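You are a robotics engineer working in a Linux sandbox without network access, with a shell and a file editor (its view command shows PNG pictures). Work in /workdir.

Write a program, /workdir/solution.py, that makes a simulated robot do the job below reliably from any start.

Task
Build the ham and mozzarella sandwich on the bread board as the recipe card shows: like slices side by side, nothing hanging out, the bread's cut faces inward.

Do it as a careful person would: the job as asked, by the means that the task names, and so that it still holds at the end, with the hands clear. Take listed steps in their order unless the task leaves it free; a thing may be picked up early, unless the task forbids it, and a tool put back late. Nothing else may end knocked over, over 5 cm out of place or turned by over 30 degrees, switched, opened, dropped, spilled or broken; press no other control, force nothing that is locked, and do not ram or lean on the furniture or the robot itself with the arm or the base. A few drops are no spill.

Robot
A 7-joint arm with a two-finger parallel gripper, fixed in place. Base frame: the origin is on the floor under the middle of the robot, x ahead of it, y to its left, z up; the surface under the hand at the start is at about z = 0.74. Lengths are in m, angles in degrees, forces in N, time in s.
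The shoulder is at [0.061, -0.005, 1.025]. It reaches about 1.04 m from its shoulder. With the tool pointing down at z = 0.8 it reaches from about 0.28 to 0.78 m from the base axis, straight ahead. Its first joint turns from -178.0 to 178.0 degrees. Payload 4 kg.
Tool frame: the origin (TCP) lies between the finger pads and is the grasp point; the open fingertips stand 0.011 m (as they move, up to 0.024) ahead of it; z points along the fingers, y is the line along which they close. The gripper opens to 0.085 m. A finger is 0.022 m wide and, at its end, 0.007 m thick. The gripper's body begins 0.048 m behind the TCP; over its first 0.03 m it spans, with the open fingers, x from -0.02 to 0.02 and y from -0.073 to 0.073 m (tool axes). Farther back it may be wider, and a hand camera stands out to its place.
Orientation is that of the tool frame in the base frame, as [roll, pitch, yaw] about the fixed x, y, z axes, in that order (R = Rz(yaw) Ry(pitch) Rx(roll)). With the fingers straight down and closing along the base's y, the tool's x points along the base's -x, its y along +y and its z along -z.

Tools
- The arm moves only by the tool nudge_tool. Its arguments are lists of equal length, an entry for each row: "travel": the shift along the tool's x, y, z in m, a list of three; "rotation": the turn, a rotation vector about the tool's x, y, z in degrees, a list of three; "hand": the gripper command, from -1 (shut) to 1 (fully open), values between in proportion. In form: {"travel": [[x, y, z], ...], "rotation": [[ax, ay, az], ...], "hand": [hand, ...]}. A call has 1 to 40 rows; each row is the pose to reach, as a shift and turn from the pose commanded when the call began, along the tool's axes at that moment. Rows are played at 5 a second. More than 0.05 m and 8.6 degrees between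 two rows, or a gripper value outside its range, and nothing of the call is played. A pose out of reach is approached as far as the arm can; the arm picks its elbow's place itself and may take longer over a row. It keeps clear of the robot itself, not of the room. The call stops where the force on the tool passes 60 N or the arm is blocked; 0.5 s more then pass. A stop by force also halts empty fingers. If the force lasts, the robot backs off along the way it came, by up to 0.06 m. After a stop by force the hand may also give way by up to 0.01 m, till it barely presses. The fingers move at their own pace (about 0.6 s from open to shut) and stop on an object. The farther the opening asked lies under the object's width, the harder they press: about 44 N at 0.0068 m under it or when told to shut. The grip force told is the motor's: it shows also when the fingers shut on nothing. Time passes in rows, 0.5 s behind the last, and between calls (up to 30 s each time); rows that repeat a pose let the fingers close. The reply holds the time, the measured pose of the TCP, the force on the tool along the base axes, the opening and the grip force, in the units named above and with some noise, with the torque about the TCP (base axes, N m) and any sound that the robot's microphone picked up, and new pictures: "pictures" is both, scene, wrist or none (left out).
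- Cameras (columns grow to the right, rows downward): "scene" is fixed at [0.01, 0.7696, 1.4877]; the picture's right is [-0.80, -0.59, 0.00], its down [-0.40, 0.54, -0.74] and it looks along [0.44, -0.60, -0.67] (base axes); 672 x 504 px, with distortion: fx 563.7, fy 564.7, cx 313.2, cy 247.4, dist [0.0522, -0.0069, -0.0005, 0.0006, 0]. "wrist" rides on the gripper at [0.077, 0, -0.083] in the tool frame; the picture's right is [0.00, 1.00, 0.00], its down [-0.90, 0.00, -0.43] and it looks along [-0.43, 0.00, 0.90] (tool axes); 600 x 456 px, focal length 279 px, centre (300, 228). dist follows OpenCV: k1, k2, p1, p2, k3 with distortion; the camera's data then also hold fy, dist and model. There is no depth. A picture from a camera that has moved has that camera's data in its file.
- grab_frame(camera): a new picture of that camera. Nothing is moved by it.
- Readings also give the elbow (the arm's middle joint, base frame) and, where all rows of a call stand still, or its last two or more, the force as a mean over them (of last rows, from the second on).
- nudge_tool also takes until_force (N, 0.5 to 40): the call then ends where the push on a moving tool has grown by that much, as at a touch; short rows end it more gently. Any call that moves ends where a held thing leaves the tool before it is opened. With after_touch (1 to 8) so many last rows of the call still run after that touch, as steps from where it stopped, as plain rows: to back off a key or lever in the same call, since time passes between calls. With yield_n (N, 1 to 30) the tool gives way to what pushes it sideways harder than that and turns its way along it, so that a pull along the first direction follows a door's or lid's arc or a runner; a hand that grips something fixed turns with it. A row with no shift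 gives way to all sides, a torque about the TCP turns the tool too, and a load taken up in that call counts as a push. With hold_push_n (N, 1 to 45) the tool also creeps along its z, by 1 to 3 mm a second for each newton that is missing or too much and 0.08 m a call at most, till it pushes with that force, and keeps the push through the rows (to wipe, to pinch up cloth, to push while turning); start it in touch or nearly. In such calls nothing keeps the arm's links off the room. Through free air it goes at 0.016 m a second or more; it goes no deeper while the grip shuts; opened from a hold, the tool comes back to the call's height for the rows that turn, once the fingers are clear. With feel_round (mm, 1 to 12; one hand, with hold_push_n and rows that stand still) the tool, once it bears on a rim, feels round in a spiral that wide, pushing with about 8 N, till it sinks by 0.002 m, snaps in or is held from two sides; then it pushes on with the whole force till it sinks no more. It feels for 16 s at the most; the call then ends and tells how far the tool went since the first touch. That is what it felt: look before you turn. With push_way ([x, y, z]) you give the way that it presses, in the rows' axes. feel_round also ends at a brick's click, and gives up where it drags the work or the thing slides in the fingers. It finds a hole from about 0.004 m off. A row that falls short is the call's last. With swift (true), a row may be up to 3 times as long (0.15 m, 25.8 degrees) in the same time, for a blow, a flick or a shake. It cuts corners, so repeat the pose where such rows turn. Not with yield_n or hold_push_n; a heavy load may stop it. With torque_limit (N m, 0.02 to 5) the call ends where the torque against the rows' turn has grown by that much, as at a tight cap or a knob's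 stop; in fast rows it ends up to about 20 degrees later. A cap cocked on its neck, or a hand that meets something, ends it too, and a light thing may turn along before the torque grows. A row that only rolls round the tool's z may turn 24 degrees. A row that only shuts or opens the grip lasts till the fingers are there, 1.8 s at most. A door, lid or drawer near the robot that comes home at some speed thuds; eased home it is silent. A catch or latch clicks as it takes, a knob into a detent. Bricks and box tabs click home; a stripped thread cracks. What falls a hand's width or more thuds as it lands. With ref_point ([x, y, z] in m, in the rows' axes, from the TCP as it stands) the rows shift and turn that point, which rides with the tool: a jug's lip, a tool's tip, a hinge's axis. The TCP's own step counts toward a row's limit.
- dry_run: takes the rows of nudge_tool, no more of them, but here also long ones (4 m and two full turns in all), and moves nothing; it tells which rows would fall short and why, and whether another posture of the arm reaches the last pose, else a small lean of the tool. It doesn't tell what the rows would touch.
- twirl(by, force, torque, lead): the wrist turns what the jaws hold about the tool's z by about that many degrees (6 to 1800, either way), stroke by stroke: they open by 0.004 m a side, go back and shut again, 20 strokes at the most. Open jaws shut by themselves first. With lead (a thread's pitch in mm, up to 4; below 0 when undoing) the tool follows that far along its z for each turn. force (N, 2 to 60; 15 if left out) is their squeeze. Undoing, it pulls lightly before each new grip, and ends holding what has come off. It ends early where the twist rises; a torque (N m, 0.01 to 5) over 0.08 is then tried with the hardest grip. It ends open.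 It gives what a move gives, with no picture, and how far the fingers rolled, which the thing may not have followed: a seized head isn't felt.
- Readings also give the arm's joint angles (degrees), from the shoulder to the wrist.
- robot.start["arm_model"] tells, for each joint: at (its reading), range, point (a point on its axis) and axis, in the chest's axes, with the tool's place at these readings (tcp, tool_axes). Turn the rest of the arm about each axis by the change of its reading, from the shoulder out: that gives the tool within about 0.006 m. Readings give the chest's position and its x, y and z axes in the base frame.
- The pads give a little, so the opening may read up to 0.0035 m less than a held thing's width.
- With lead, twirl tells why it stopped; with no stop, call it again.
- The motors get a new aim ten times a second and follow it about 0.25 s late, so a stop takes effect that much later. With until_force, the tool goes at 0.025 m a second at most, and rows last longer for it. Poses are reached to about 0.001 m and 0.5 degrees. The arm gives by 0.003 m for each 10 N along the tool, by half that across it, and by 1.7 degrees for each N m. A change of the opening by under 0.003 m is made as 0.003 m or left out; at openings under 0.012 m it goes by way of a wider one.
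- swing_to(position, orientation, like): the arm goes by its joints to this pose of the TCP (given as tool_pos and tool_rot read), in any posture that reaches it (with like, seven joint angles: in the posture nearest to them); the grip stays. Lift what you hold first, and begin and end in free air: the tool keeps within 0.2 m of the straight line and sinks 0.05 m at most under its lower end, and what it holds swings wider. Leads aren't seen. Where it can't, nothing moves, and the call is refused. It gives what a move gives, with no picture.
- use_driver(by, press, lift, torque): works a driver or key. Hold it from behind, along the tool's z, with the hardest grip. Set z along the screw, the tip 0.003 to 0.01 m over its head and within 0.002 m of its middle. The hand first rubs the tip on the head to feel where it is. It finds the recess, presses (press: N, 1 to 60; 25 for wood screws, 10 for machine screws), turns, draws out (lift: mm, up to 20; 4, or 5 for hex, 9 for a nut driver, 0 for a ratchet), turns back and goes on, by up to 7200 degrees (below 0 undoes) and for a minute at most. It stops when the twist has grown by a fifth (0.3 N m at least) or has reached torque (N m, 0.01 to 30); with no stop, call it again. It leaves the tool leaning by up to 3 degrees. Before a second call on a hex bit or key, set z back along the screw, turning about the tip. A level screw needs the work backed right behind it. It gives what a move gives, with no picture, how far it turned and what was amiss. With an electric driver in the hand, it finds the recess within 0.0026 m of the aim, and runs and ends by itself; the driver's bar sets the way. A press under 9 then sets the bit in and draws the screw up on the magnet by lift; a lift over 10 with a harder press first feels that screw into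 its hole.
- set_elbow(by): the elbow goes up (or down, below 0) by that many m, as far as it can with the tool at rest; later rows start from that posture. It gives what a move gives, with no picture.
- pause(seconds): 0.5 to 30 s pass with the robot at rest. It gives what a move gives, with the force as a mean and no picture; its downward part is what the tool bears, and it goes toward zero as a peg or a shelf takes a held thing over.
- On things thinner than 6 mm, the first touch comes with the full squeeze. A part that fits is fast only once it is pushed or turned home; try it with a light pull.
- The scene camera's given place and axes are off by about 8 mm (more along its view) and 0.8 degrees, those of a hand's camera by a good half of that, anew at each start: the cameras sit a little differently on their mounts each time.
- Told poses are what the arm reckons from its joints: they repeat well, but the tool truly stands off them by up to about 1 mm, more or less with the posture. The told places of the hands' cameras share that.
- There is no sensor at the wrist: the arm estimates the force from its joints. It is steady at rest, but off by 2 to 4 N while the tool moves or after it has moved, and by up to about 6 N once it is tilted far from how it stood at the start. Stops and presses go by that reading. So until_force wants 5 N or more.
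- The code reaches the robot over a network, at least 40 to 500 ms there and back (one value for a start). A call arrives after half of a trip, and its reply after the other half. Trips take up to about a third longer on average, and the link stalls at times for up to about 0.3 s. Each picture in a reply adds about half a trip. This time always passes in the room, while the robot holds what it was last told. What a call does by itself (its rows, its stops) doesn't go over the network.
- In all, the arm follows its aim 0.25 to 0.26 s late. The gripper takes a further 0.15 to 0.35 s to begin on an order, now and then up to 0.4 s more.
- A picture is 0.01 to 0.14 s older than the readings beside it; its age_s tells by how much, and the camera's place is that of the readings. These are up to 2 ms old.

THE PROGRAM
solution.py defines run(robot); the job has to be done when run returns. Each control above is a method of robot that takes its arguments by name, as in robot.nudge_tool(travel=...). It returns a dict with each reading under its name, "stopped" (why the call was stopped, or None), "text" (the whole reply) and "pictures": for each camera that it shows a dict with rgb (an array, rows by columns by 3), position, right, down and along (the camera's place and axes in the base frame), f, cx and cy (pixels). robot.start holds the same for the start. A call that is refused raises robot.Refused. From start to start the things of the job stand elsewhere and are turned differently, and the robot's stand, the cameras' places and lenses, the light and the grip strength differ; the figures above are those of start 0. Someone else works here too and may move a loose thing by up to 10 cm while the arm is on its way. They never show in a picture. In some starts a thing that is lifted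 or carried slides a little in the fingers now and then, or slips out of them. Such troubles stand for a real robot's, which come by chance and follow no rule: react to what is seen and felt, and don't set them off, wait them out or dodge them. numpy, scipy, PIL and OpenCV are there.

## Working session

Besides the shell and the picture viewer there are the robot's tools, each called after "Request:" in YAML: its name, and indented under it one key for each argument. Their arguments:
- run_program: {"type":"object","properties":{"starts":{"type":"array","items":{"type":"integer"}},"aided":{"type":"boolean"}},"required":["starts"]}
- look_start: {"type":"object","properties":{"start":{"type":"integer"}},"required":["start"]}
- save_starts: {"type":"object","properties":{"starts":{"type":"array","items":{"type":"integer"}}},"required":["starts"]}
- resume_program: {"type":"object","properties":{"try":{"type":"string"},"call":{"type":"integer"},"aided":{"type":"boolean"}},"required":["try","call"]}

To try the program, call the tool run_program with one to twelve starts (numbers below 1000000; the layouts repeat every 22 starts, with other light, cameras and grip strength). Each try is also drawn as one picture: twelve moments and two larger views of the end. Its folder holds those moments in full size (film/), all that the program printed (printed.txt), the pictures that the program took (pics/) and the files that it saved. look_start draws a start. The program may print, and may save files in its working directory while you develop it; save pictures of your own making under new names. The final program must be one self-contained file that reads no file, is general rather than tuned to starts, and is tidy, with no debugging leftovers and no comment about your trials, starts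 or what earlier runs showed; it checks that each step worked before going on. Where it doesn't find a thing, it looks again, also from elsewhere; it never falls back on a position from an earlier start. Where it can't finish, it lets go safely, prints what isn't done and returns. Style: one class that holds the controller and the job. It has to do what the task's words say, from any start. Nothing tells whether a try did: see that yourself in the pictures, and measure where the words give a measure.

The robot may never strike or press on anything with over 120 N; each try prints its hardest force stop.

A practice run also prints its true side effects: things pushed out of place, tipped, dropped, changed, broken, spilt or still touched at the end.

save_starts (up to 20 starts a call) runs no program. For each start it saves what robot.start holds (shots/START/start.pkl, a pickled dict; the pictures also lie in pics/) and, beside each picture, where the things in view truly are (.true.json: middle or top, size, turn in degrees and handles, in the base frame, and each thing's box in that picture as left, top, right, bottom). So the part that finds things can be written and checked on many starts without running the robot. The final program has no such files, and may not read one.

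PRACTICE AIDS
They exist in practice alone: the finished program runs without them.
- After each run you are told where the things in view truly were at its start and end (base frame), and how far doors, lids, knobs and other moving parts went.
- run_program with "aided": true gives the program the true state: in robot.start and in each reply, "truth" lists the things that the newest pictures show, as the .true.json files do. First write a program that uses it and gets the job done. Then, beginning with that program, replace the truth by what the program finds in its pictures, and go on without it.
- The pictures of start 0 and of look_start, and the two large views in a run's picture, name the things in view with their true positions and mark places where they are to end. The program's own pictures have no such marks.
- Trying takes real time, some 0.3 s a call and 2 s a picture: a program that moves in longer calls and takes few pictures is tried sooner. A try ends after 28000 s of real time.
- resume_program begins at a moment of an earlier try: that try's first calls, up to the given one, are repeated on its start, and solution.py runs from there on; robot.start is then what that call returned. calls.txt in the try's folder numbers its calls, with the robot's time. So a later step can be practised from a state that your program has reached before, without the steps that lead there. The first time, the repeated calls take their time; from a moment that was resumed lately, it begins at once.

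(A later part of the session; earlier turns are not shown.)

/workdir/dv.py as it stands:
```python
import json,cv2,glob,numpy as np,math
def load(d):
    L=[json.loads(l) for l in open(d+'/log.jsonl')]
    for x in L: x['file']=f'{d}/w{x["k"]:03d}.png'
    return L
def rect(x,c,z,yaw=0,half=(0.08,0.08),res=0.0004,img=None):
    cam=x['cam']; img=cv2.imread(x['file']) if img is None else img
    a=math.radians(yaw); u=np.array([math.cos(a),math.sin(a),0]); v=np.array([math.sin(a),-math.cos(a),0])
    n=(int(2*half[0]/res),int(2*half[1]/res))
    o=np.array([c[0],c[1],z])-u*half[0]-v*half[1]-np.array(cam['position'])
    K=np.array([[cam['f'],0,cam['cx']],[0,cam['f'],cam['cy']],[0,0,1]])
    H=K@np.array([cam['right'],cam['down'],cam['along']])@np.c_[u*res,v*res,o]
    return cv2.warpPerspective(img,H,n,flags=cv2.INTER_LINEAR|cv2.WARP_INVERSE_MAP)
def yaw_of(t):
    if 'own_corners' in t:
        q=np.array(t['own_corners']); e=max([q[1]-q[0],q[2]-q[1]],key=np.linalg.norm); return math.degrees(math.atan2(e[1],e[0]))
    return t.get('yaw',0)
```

```bash
cd /workdir; python3 fin.py 051; python3 pd.py 051; for d in runs/051_*; do echo $d $(grep -E "tuck_in >|give_back >|close_on False|lower_around None|review >|drag >|STOP" $d/dev.txt | grep -v "   > " | awk '{print $1,$2,substr($4,1,6)}' | tr '\n' ';'); done | cut -c1-330
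```

```text
110 ham(-32,3 a1 o6 99%) ham(28,-1 a-0 o6 100%) moz(-30,-0) moz(31,0) roc(-35,-0 a1 o-7 100%) roc(38,1 a12 o-3 100%)
111 ham(-29,3 a6 o4 100%) ham(30,-0 a0 o7 100%) moz(-28,-1) moz(31,-1) roc(-31,0 a0 o-10 100%) roc(41,-0 a4 o-3 100%)
112 ham(-30,0 a2 o6 100%) ham(30,-0 a-1 o5 100%) moz(-27,-1) moz(31,-1) roc(-31,-3 a4 o-6 100%) roc(34,-2 a-6 o-7 100%)
113 ham(-32,-2 a-0 o8 98%) ham(31,3 a4 o10 100%) moz(-30,1) moz(29,1) roc(-30,1 a-7 o-8 100%) roc(34,12 a33 o11 100%)
114 ham(-30,2 a3 o6 100%) ham(26,-1 a-1 o6 100%) moz(-31,0) moz(31,-0) roc(-34,1 a6 o-7 100%) roc(38,-2 a7 o-5 100%)
115 ham(-31,0 a3 o6 96%) ham(31,-0 a-0 o7 100%) moz(-28,-1) moz(30,-0) roc(-30,3 a7 o-9 100%) roc(40,5 a14 o2 100%)
116 ham(-31,-0 a-3 o9 100%) ham(33,1 a0 o8 98%) moz(-29,1) moz(32,0) roc(-40,4 a13 o-3 100%) roc(35,-5 a6 o-7 100%)
117 ham(-32,5 a1 o9 100%) ham(31,1 a-1 o7 100%) moz(-29,2) moz(31,4) roc(-29,4 a10 o-10 100%) roc(37,-5 a-22 o2 100%)
r 20.8/0.7/0w 21.2/0.8/0w 21.8/1.3/-0e 21.8/-0.7/-1w 22.0/1.5/0e 22.2/-0.8/0w 22.5/0.3/0w 22.6/0.1/-0e 22.7/-0.0/1w 22.9/-0.5/0w 23.3/1.7/0e 23.4/-0.6/-0e 23.8/-0.3/1w 23.9/-0.5/1w 24.0/-0.4/-0e 24.1/-0.2/1e
h 24.1/0.7/1w 25.0/-1.3/0w 25.2/0.2/-0w 25.5/1.6/0e 25.6/1.5/-0w 25.6/0.8/-0e 26.2/0.0/0e 26.4/-0.1/0w 26.7/-0.6/0e 26.7/0.7/0e 27.0/2.0/0e 27.0/-1.0/0w 27.3/-0.5/-0w 27.7/-0.0/0e 27.8/-0.9/0w 27.9/0.2/1w
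runs/051_start110 516.9 drag (<roll;
runs/051_start111 104.1 drag (<cour;176.3 STOP stoppe;
runs/051_start112 93.7 STOP stoppe;530.2 STOP stoppe;539.0 give_back ();
runs/051_start113 437.9 tuck_in (<rock;457.1 drag (<roll;487.4 STOP stoppe;
runs/051_start114 131.8 drag (<cour;219.2 STOP stoppe;267.8 STOP stoppe;593.5 drag (<roll;614.3 drag (<roll;649.4 STOP stoppe;
runs/051_start115 110.3 drag (<cour;185.5 STOP stoppe;227.7 STOP stoppe;515.4 drag (<roll;
runs/051_start116 110.8 STOP stoppe;126.2 drag (<cour;215.8 STOP stoppe;575.7 drag (<roll;615.4 STOP stoppe;
runs/051_start117 169.9 STOP stoppe;171.3 STOP stoppe;225.1 STOP stoppe;480.4 drag (<roll;518.6 STOP stoppe;527.5 give_back ();
```

```bash
cd /workdir && ls && wc -l src/sol.py
```

```text
crop.py
cs.py
cs2.py
dv.py
endm.py
ev.sh
exp
fin.py
hm.py
hp.py
lg.sh
mk.sh
mkstate.py
mont.py
ms.py
my
over.py
pd.py
pics
pk.py
runs
seq.py
seq2.py
shots
show.sh
solution.py
src
start0
t1.py
t2.py
t3.py
t4.py
t5.py
t6.py
t7.py
t8.py
t9.py
tser.py
wing.py
wk.py
x.sh
xs.py
928 src/sol.py
```

```bash
cd /workdir && sed -n 1,480p src/sol.py
```

```text
"""Builds the ham and mozzarella sandwich of the recipe card on the bread board.

The hand camera finds every piece by its colour and outline. Each piece is gripped lightly, carried low, set on its
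seat and then looked at again; what does not lie on its seat is fetched and laid anew. A heading is the direction of
the tool's x over the table, and a tilt leans the fingers that way to reach farther.
"""
import math
from collections import Counter, namedtuple

import cv2
import numpy as np
from scipy.optimize import least_squares
from scipy.spatial.transform import Rotation

BOARD, BOTTOM, COURGETTE, TOMATO = 'bread board', 'roll bottom', 'courgette slice', 'tomato slice'
MOZZARELLA, HAM, ROCKET, TOP = 'mozzarella slice', 'ham slice', 'rocket leaf', 'roll top'

# The recipe card from the board up: each piece and how far along the roll it lies from the middle.
RECIPE = ((BOTTOM, 0), (COURGETTE, 0), (TOMATO, 0.029), (TOMATO, 0.029), (MOZZARELLA, 0.029), (MOZZARELLA, 0.029),
          (HAM, 0.028), (HAM, 0.028), (ROCKET, 0.030), (ROCKET, 0.030), (TOP, 0))

# An outline is a superellipse, given at some (height, size) slices; the contrast is the colour step across it.
Look = namedtuple('Look', 'length width power slices hue saturation value contrast rough')
LOOKS = {
    BOARD: Look(0.280, 0.180, 24, ((0, 1), (0.016, 1)), (22, 42), (0.25, 0.62), 0.3, (1, 0, -1), 0.003),
    BOTTOM: Look(0.136, 0.0573, 2.7, ((0.018, 1),), (35, 62), (0.09, 0.32), 0.3, (-0.4, 0, 1), 0.0015),
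    COURGETTE: Look(0.1222, 0.0463, 2.75, ((0.007, 1),), (45, 68), (0.26, 0.65), 0.25, (0.6, 0.4, 0), 0.0015),
    TOMATO: Look(0.0492, 0.0492, 2, ((0, 1), (0.008, 1)), (-35, 23), (0.15, 1), 0.25, (1, -1, 0), 0.0015),
    MOZZARELLA: Look(0.0515, 0.0515, 2, ((0.001, 1), (0.008, 1)), (-60, 300), (0, 0.14), 0.38, (0.2, 0.2, 0.5), 0.003),
    HAM: Look(0.0725, 0.0623, 6, ((0.0015, 1),), (-25, 14), (0.15, 0.66), 0.3, (0.7, -1.2, 0.5), 0.003),
    ROCKET: Look(0.0682, 0.0368, 2.1, ((0.0015, 1),), (76, 140), (0.15, 0.95), 0.08, (-0.6, 1.1, -0.5), 0.003),
    TOP: Look(0.145, 0.061, 2.8, ((0.003, 1), (0.011, 0.97), (0.017, 0.86), (0.022, 0.6)), (20, 43), (0.3, 0.85),
              0.2, (0.6, 0, -1.2), 0.002),
}

# The openings around and on a piece, by how much a grip is tightened, the fingertips' height over its underside, the
# most tilt it can be carried with, and how far off its seat (m, degrees) it may lie.
Handling = namedtuple('Handling', 'height wide narrow notch tips tilt off askew')
HANDLING = {
    BOTTOM: Handling(0.018, 0.072, 0.053, 0.001, 0.0075, 20, 0.030, 20),
    COURGETTE: Handling(0.007, 0.062, 0.0469, 0.0003, 0.001, 28, 0.005, 5),
    TOMATO: Handling(0.008, 0.066, 0.047, 0.001, 0.001, 20, 0.005, 90),
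    MOZZARELLA: Handling(0.0085, 0.066, 0.0482, 0.001, 0.001, 20, 0.005, 90),
    HAM: Handling(0.002, 0.028, 0, 0, 0, 0, 0.014, 90),
    ROCKET: Handling(0.003, 0.028, 0, 0, 0, 0, 0.018, 90),
    TOP: Handling(0.025, 0.074, 0.052, 0.001, 0.0015, 0, 0.005, 5),
}

# How far in from its end a floppy piece is pinched, and from what height that end is let go so that it drags nothing.
Sheet = namedtuple('Sheet', 'pinch drop')
SHEETS = {HAM: Sheet(0.010, 0.014), ROCKET: Sheet(0.0118, 0.009)}

Picture = namedtuple('Picture', 'rgb hsv glare edges free position axes focal centre')
Sighting = namedtuple('Sighting', 'name xy yaw base narrowed fit', defaults=(1, 0))
Grip = namedtuple('Grip', 'xy heading tilt side')

SHOULDER = np.array([0.06, 0, 1.025])
WRIST, REACH, WRIST_TURN = 0.3095, 0.716, 150
OPEN, FINGER, FINGER_THICKNESS = 0.085, 0.011, 0.007
TABLE, PLATTER_FLOOR, BOARD_HEIGHT = 0.74, 0.004, 0.016
# How far a pinched sheet hangs down, and how far a leaf may stand out over the roll's edge.
FLAP, OVERHANG = 0.056, 0.006
TRIES = 12


class SandwichMaker:
    def __init__(self, robot):
        self.robot = robot
        self.reply = robot.start
        self.opening = OPEN
        self.white = None
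        self.mount = np.zeros(6)
        self.table = TABLE
        self.board = None
        self.roll = None
        self.spots = {name: [] for name in LOOKS}
        self.laid = []
        self.tries = Counter()
        self.layings = Counter()
        self.failed = []
        self.reviewed = False
        self.holding = None
        self.lost_at = None

    # Geometry

    @staticmethod
    def way(angle):
        return np.array([math.cos(math.radians(angle)), math.sin(math.radians(angle))])

    @staticmethod
    def bearing(vector):
        return math.degrees(math.atan2(vector[1], vector[0]))

    @staticmethod
    def nearest(angle, other, period=180):
        """The angle's equivalent that is nearest to the other angle."""
        return other + (angle - other + period / 2) % period - period / 2

    @staticmethod
    def attitude(heading, tilt):
        return Rotation.from_euler('ZXY', [heading, 180, tilt], degrees=True)

    @staticmethod
    def tip(opening):
        """How far the fingertips stand ahead of the TCP."""
        return math.sqrt(0.0575 ** 2 - (opening / 2 - 0.0057) ** 2) - 0.0335

    @staticmethod
    def outline(look, count=72):
        """Evenly spaced points round a piece, in its own frame, and their outward normals."""
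        angle = np.linspace(0, 2 * math.pi, 721)
        rays = np.c_[np.cos(angle), np.sin(angle)]
        half = np.array([look.length, look.width]) / 2
        dense = rays / (np.abs(rays / half) ** look.power).sum(1, keepdims=True) ** (1 / look.power)
        arc = np.r_[0, np.cumsum(np.linalg.norm(np.diff(dense, axis=0), axis=1))]
        points = dense[np.searchsorted(arc, np.linspace(0, arc[-1], count, endpoint=False))]
        normals = np.sign(points) * np.abs(points / half) ** (look.power - 1) / half
        return points, normals / np.linalg.norm(normals, axis=1, keepdims=True)

    def azimuth(self, point):
        return self.bearing(point[:2] - SHOULDER[:2])

    def put(self, points, xy, yaw):
        """Points of a frame at xy, turned by yaw, in the base frame."""
        c, s = self.way(yaw)
        return points @ np.array([[c, s], [-s, c]]) + xy

    def local(self, points, thing):
        return self.put(points - thing.xy, 0, -thing.yaw)

    def covers(self, thing, points, margin=0.0):
        look = LOOKS[thing.name]
        return (np.abs(self.local(points, thing)) < np.array([look.length, look.width]) / 2 + margin).all()

    def over(self, grip, z, opening):
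        """The TCP that has the fingertips over the grip's place, with their lowest corner at z."""
        tips = np.r_[grip.xy, z + FINGER * math.sin(math.radians(grip.tilt))]
        return tips - self.attitude(grip.heading, grip.tilt).apply([0, 0, self.tip(opening)])

    def overreach(self, tcp, rotation):
        """How much too far out from the shoulder a pose lies."""
        wrist = tcp - rotation.apply([0, 0, WRIST]) - SHOULDER
        return np.linalg.norm(wrist[:2]) - math.sqrt(REACH ** 2 - wrist[2] ** 2)

    def stance(self, grip, z, most):
        """The grip with the least tilt, up to the most, that reaches down to z; None if there is none."""
        for tilt in range(grip.tilt, most + 1, 2):
            grip = grip._replace(tilt=tilt)
            if self.overreach(self.over(grip, z, 0), self.attitude(grip.heading, tilt)) < 0:
                return grip
        return None

    # Moving

    def pose(self):
        return np.array(self.reply['tool_pos']), Rotation.from_euler('xyz', self.reply['tool_rot'], degrees=True)

    def play(self, rows, **options):
        """Plays rows of (TCP, rotation, opening); tells whether they ran to their end."""
        tcp, rotation = self.pose()
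        back = rotation.inv()
        self.reply = self.robot.nudge_tool(
            travel=[back.apply(row[0] - tcp).tolist() for row in rows],
            rotation=[(back * row[1]).as_rotvec(degrees=True).tolist() for row in rows],
            hand=[2 * row[2] / OPEN - 1 for row in rows], **options)
        self.opening = rows[-1][2]
        stopped = self.reply['stopped']
        if stopped and 'left the tool' in stopped:
            self.lost_at = self.pose()[0][:2]
        elif stopped and not options:
            raise RuntimeError(f'the arm was {stopped}')
        return not stopped

    def path(self, goal, heading, tilt, step):
        """Rows from here to a pose that stay within reach and keep the wrist off its end stop."""
        start, rotation = self.pose()
        ahead = rotation.apply([1, 0, 0])
        first = np.r_[start, self.nearest(self.bearing(ahead), self.azimuth(start), 360),
                      math.degrees(math.asin(ahead[2]))]
        change = np.r_[goal, self.nearest(heading, self.azimuth(goal), 360), tilt] - first
        count = math.ceil(max(np.linalg.norm(change[:3]) / step, np.linalg.norm(change[3:]) / 7.5, 1))
        rows = []
        for pose in first + np.outer(np.arange(1, count + 1) / count, change):
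            tcp, rotation = pose[:3], self.attitude(*pose[3:])
            inward = SHOULDER - tcp + rotation.apply([0, 0, WRIST])
            tcp[:2] += self.way(self.bearing(inward)) * max(self.overreach(tcp, rotation) - 0.013, 0)
            rows.append((tcp, rotation, self.opening))
        return rows

    def move(self, grip, z, step=0.035, within=0.004):
        """Brings the fingertips over the grip's place at height z, or as near as the arm reaches."""
        goal = self.over(grip, z, self.opening)
        for _ in range(8):
            rows = self.path(goal, grip.heading, grip.tilt, step)
            whole = self.play((rows + rows[-1:])[:24])
            tcp, rotation = self.pose()
            miss = np.abs(tcp - rows[-1][0]).max()
            if whole and miss < within and (rotation.inv() * rows[-1][1]).magnitude() < 0.02:
                return
            within += 0.0003
        raise RuntimeError('the arm does not get where it is sent')

    def rise(self, by, step=0.015):
        tcp, rotation = self.pose()
        count = math.ceil(abs(by) / step)
        self.play([(tcp + [0, 0, by * min(row + 1, count) / count], rotation, self.opening)
                   for row in range(count + 1)])

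    def hand(self, opening):
        for _ in range(3):
            if self.play([(*self.pose(), opening)] * 4) and abs(self.reply['gripper_width'] - opening) < 0.005:
                return

    def squeeze(self):
        """Waits until the jaws, which may swing on a soft piece, are at rest; returns their mean force."""
        readings = []
        for _ in range(12):
            readings = readings[-2:] + [(self.reply['gripper_width'], self.reply['grasp_force'])]
            if len(readings) == 3 and np.ptp(readings, 0)[0] < 0.0009:
                break
            self.reply = self.robot.pause(seconds=0.5)
        return np.mean(readings, 0)[1]

    def descend(self, grip, z):
        """Lowers the fingertips gently to z; returns how far short of it they met something."""
        goal, unloaded = self.over(grip, z, self.opening), self.reply['force'][2]
        for _ in range(3):
            rows = self.path(goal, grip.heading, grip.tilt, 0.005)
            # The force estimate may also jump in free air; a real touch still pushes once the arm has stopped.
            if self.play(rows + rows[-1:], until_force=7) or self.reply['force'][2] > unloaded + 3.5:
                break
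        return self.pose()[0][2] - goal[2]

    def touch(self, grip, z):
        """Rests the fingertips on a surface that is expected at z; returns its height."""
        short = self.descend(grip, z + 0.003)
        if short > 0.002:
            return z + 0.003 + short
        self.move(grip, z + 0.003, within=0.0007)
        for depth in z - np.arange(0.0018, 0.016, 0.0016):
            goal = self.over(grip, depth, self.opening)
            self.play([(goal, self.attitude(grip.heading, grip.tilt), self.opening)] * 2)
            short = self.pose()[0][2] - goal[2]
            if short > 0.0008:
                self.rise(short)
                return depth + short
        raise RuntimeError('the fingers find no surface under them')

    # Seeing

    def snap(self):
        frame = self.robot.grab_frame(camera='wrist')['pictures']['wrist']
        return self.develop(frame, *self.pose(), self.reply['gripper_width'])

    def develop(self, frame, tcp, rotation, opening):
        """Balances a frame's colours on the steel table, marks its edges and masks the gripper."""
        rgb = frame['rgb'].astype(np.float32) / 255
        if self.white is None:
            low, high = rgb.min(2), rgb.max(2)
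            steel = rgb[(low > 0.35) & (high < 0.96) & (high < 1.3 * low)]
            self.white = np.median(steel / steel[:, 1:2], 0)
        rgb = rgb / self.white
        soft = cv2.GaussianBlur(rgb, (0, 0), 0.9)
        hsv = cv2.cvtColor(soft, cv2.COLOR_RGB2HSV)
        hsv[..., 0] = (hsv[..., 0] + 60) % 360 - 60
        slope = np.hypot(cv2.Sobel(soft, -1, 1, 0), cv2.Sobel(soft, -1, 0, 1)).max(2) / 8 / (hsv[..., 2] + 0.15)
        picture = Picture(cv2.GaussianBlur(rgb, (0, 0), 0.6), hsv, np.median(frame['rgb'], 2) > 240,
                          np.clip((slope - 0.02) / 0.04, 0, 1), np.ones_like(slope), np.array(frame['position']),
                          np.array([frame['right'], frame['down'], frame['along']]), frame['f'],
                          np.array([frame['cx'], frame['cy']]))
        pad, tip = opening / 2, self.tip(opening)
        finger = [(0.012, pad - 0.0005, tip + 0.001), (0.012, pad + 0.009, tip + 0.001),
                  (0.014, pad + 0.016, tip - 0.012), (0.014, pad - 0.0005, tip - 0.04), (0.016, pad + 0.02, tip - 0.04)]
        knuckle = [(0.02, pad + 0.022, tip - 0.036), (0.02, pad, tip - 0.038), (0.02, 0.075, -0.055),
                   (0.02, 0.005, -0.055)]
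        palm = [(0.04, 0.04, -0.06), (0.04, 0, -0.06)]
        for part in map(np.array, (finger, knuckle, palm)):
            for side in (-1, 1):
                corners = np.vstack([part * [1, side, 1], part * [-1, side, 1]])
                pixels = self.project(picture, tcp + rotation.apply(corners))
                cv2.fillConvexPoly(picture.free, cv2.convexHull(np.int32(pixels)), 0)
        return picture

    def camera(self, picture, mount=None):
        """The camera's place and axes, corrected for how it sits on its mount."""
        mount = self.mount if mount is None else mount
        return picture.position + mount[:3] @ picture.axes, Rotation.from_rotvec(mount[3:]).as_matrix() @ picture.axes

    def project(self, picture, points, mount=None):
        position, axes = self.camera(picture, mount)
        local = (points - position) @ axes.T
        return local[..., :2] / np.maximum(local[..., 2:], 1e-3) * picture.focal + picture.centre

    def sample(self, picture, layer, xy, z):
        """A layer of the picture where it shows these points; zero outside of the picture."""
        points = np.dstack([xy.reshape(len(xy), -1, 2), np.broadcast_to(z, xy.shape[:-1]).reshape(len(xy), -1)])
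        pixels = np.float32(np.clip(self.project(picture, points), -9, 9999))
        return cv2.remap(layer, pixels, None, cv2.INTER_LINEAR).reshape(xy.shape[:-1] + layer.shape[2:])

    @staticmethod
    def coloured(picture, look):
        """Where a picture has a thing's colour; a pale thing may also be washed out by glare."""
        low, high = (look.hue[0], look.saturation[0], look.value), (look.hue[1], look.saturation[1], 9)
        return ((cv2.inRange(picture.hsv, low, high) > 0) | picture.glare & (look.saturation[0] < 0.1)) * picture.free

    def share(self, picture, name, xy, z):
        """The part of these points, as far as they are in view, that has the colour of the named thing."""
        colour = self.sample(picture, self.coloured(picture, LOOKS[name]), xy, z)
        return colour.sum() / max(self.sample(picture, picture.free, xy, z).sum(), 1)

    def trace(self, picture, guess, span=0.006):
        """Fits a thing's outline to the picture's edges near a guess; None where the thing is not there."""
        look, xy, yaw, scale = LOOKS[guess.name], guess.xy, guess.yaw, 1.0
        eye = self.camera(picture)[0]
        shape, outward = self.outline(look._replace(width=look.width * guess.narrowed))
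        heights, sizes = np.array(look.slices).T + [[guess.base], [0]]
        each = np.arange(len(shape))
        stiffness = np.diag([1e-3, 1e-3, 1e-4 if look.length > look.width else 1, 1e-4])
        for reach in (span, span, 0.6 * span, look.rough + 0.001):
            normals = self.put(outward, 0, yaw)
            rings = np.array([self.put(shape * size * scale, xy, yaw) for size in sizes])
            rim = (((rings - eye[:2]) * normals).sum(2) / (eye[2] - heights)[:, None]).argmax(0)
            points, steps = rings[rim, each], np.linspace(-1, 1, 41) * (reach + 0.001)
            probes = [points[:, None] + normals[:, None] * (steps[:, None] + side) for side in (-0.0007, 0.0007)]
            inner, outer = (self.sample(picture, picture.rgb, probe, heights[rim, None]) for probe in probes)
            free = np.all([self.sample(picture, picture.free, probe, heights[rim, None]) > 0.99 for probe in probes], 0)
            change = (inner - outer) / (inner.max(2, keepdims=True) + 0.15)
            edge = free * (np.maximum(change @ look.contrast, 0) + 0.15 * np.linalg.norm(change, axis=2))
            best = (edge * (1 - 0.6 * (steps / steps[-1]) ** 2)).argmax(1)
            strength, apart = edge[each, best], np.abs(steps - steps[best, None])
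            peak = np.maximum(edge - 0.6 * strength[:, None], 0) * (apart < 0.0013) + 1e-9 * (apart == 0)
            offset = (peak * steps).sum(1) / peak.sum(1)
            seen = free[:, 14:27].all(1)
            weight = clear = seen * np.clip(strength / 0.08, 0, 1)
            arm = points - xy
            lever = np.c_[normals, arm[:, 0] * normals[:, 1] - arm[:, 1] * normals[:, 0], (arm * normals).sum(1)]
            for _ in range(6):
                step = np.linalg.solve(lever.T * weight @ lever + stiffness, lever.T * weight @ offset)
                miss = offset - lever @ step
                weight = clear / (1 + (2 * miss / look.rough) ** 2)
            xy, yaw, scale = xy + step[:2], yaw + math.degrees(step[2]), scale * (1 + step[3])
        fit = (clear * (np.abs(miss) < look.rough)).sum() / max(seen.sum(), 1)
        inside = self.put(np.vstack([shape * size for size in (0.3, 0.6, 0.85)]), xy, yaw)
        colour = self.share(picture, guess.name, inside, heights[-1])
        if fit < 0.55 or seen.mean() < 0.4 or abs(scale - 1) > 0.14 or colour < 0.4:
            return None
        return guess._replace(xy=xy, yaw=yaw, fit=fit * min(seen.mean() / 0.75, 1))

    def search(self, picture, name, centre, radius, base):
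        """The things of that name that lie at height base within a radius of the centre, the clearest first."""
        look = LOOKS[name]
        cell = look.width / 22 + 0.0005
        margin = int((look.length / 2 + 0.008) / cell) + 1
        count = int(radius / cell) + margin
        grid = np.dstack(np.meshgrid(*(middle + np.arange(-count, count + 1) * cell for middle in centre)))
        coloured = self.coloured(picture, look)
        layers = [self.sample(picture, layer, grid, base + look.slices[len(look.slices) // 2][0])
                  for layer in (coloured, picture.free, coloured * picture.hsv[..., 1])]
        yaws = range(0, 180, 10 if look.length > look.width else 180)
        shape, outward = self.outline(look)
        scores = []
        for yaw in yaws:
            body, ring = np.zeros((2, 2 * margin + 1, 2 * margin + 1), np.float32)
            for mask, points in ((body, shape), (ring, shape + outward * 0.007)):
                cv2.fillConvexPoly(mask, np.int32(np.round(self.put(points, 0, yaw) / cell + margin)), 1)
            (inside, seen, depth), (around, seen_around, depth_around) = (
                [cv2.matchTemplate(layer, mask / mask.sum(), cv2.TM_CCORR) for layer in layers]
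                for mask in (body, ring - body))
            # The same colour round about counts against a match, unless it is paler there, like wood under crust.
            deeper = np.clip(depth / np.maximum(inside, 0.01) - depth_around / np.maximum(around, 0.01), 0, 0.15)
            scores.append(inside / np.maximum(seen, 0.7) - (0.7 - 4.5 * deeper) * around / np.maximum(seen_around, 0.3))
        score, turn = np.max(scores, 0), np.argmax(scores, 0)
        found = []
        for _ in range(8):
            row, column = np.unravel_index(score.argmax(), score.shape)
            if score[row, column] < 0.4:
                break
            guess = Sighting(name, grid[row + margin, column + margin], yaws[turn[row, column]], base)
            sighting = self.trace(picture, guess, 0.003 + 1.5 * cell)
            if sighting and sighting.fit > 0.68:
                found.append(sighting)
            cv2.circle(score, (int(column), int(row)), int(0.7 * look.width / cell), 0, -1)
        found.sort(key=lambda sighting: -sighting.fit)
        return [sighting for rank, sighting in enumerate(found)
                if all(np.linalg.norm(sighting.xy - clearer.xy) > 0.6 * look.width for clearer in found[:rank])]

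    def clutter(self, picture, piece):
        """A layer that marks the rims and things around a piece, and in part what is hidden."""
        look = LOOKS[piece.name]
        shape, outward = self.outline(look)
        margin = 0.008 if piece.name in (BOTTOM, COURGETTE) else 0.004
        border = self.put(shape + outward * margin, piece.xy, piece.yaw)
        hull = np.vstack([np.c_[border, np.full(len(border), piece.base + z)] for z in (0, look.slices[-1][0])])
        layer = np.where(picture.free > 0, picture.edges, np.float32(0.1))
        return cv2.fillConvexPoly(layer, cv2.convexHull(np.int32(self.project(picture, hull))), 0)

    # Finding things

    def level(self):
        """The height at which the next piece of the recipe is to lie."""
        below = {piece.name for piece in self.laid} - {name for name, _ in RECIPE[len(self.laid):]}
        return self.table + BOARD_HEIGHT + sum(HANDLING[name].height for name in below)

    def on_stack(self, xy):
        return bool(self.laid) and self.covers(self.roll, xy, 0.003)

    def support(self, xy):
        """The height at which a loose piece would lie at that place."""
        if self.on_stack(xy):
            return self.level()
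        return self.table + (BOARD_HEIGHT if self.board and self.covers(self.board, xy) else PLATTER_FLOOR)

    def scan(self, picture, name, centre, radius):
        """The things of that name near a place that are not yet part of the sandwich."""
        if name == BOARD:
            return self.search(picture, name, centre, radius, self.table)
        bases = {self.table + PLATTER_FLOOR, self.table + BOARD_HEIGHT, self.level()}
        return [piece for base in bases for piece in self.search(picture, name, centre, radius, base)
                if abs(self.support(piece.xy) - base) < 0.001
                and all(other.name != name or np.linalg.norm(other.xy - piece.xy) > 0.02 for other in self.laid)]

    def view(self, spot, height, turn=0, tilt=0):
        """A picture of a spot with the fingertips that high over the table."""
        heading = self.azimuth(spot) + turn
        grip = Grip(spot - 0.025 * self.way(heading), heading, tilt, 0)
        z = max(self.table + height, self.level() + 0.075 if self.laid and self.near_stack(spot) else 0)
        if self.opening < OPEN:
            self.hand(OPEN)
        self.move(grip if tilt else self.stance(grip, z, 26) or grip._replace(tilt=26), z)
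        return self.snap()

    def survey(self, wanted, turn=90):
        """Sweeps the table for the wanted things; keeps the places that more than one view agrees on."""
        seen = {name: [] for name in wanted}
        azimuths = np.arange(-39, 60, 13)
        for azimuth in azimuths if self.azimuth(self.pose()[0]) < 10 else azimuths[::-1]:
            spot = SHOULDER[:2] + (0.56 if turn else 0.5) * self.way(azimuth)
            picture = self.view(spot, 0.28, turn, 25)
            for name in wanted:
                for thing in self.scan(picture, name, spot, 0.36):
                    same = [group for group in seen[name] if np.linalg.norm(group[0].xy - thing.xy) < 0.03]
                    if same:
                        same[0].append(thing)
                    else:
                        seen[name].append([thing])
        for name in wanted:
            groups = sorted(seen[name], key=lambda group: -sum(thing.fit for thing in group))
            self.spots[name] += [np.mean([thing.xy for thing in group], 0) for group in groups if len(group) > 1]

    def locate(self, name):
        """Finds a thing where it was last seen, or else anywhere; returns it and the picture that shows it."""
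        spots = self.spots[name]
        views = ((0.26, 0, 25), (0.26, 90, 25)) if name == BOARD else ((0.09, 0), (0.15, 70))
        for turn in (None, 90, 0, -90):
            if turn is not None:
                self.survey([name], turn)
            while spots:
                for view in views:
                    picture = self.view(spots[0], *view)
                    found = self.scan(picture, name, spots[0], 0.13)
                    clear = any(thing.fit > 0.8 and self.on_stack(thing.xy) for thing in found)
                    if name in SHEETS and self.on_stack(spots[0]) and not clear and self.lies_rumpled(picture):
                        return self.seat(), picture
                    if found:
                        thing = min(found, key=lambda thing: np.linalg.norm(thing.xy - spots[0]))
                        spots[0] = thing.xy
                        return thing, picture
                spots.pop(0)
        raise RuntimeError(f'no {name} is to be found')

    def calibrate(self):
        """Learns how the hand camera sits on its mount, from views of the small slices from all sides."""
        marks = [(name, xy) for name in (TOMATO, MOZZARELLA, HAM, ROCKET) for xy in self.spots[name][:2]]
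        middle, base = np.median([xy for _, xy in marks], 0), self.table + PLATTER_FLOOR
        seen = []
        for view in ((0.28, 90, 25), (0.18, 100), (0.18, 10), (0.18, -80), (0.12, -20)):
            picture = self.view(middle, *view)
            for index, (name, xy) in enumerate(marks):
                for piece in self.search(picture, name, xy, 0.02, base)[:1]:
```

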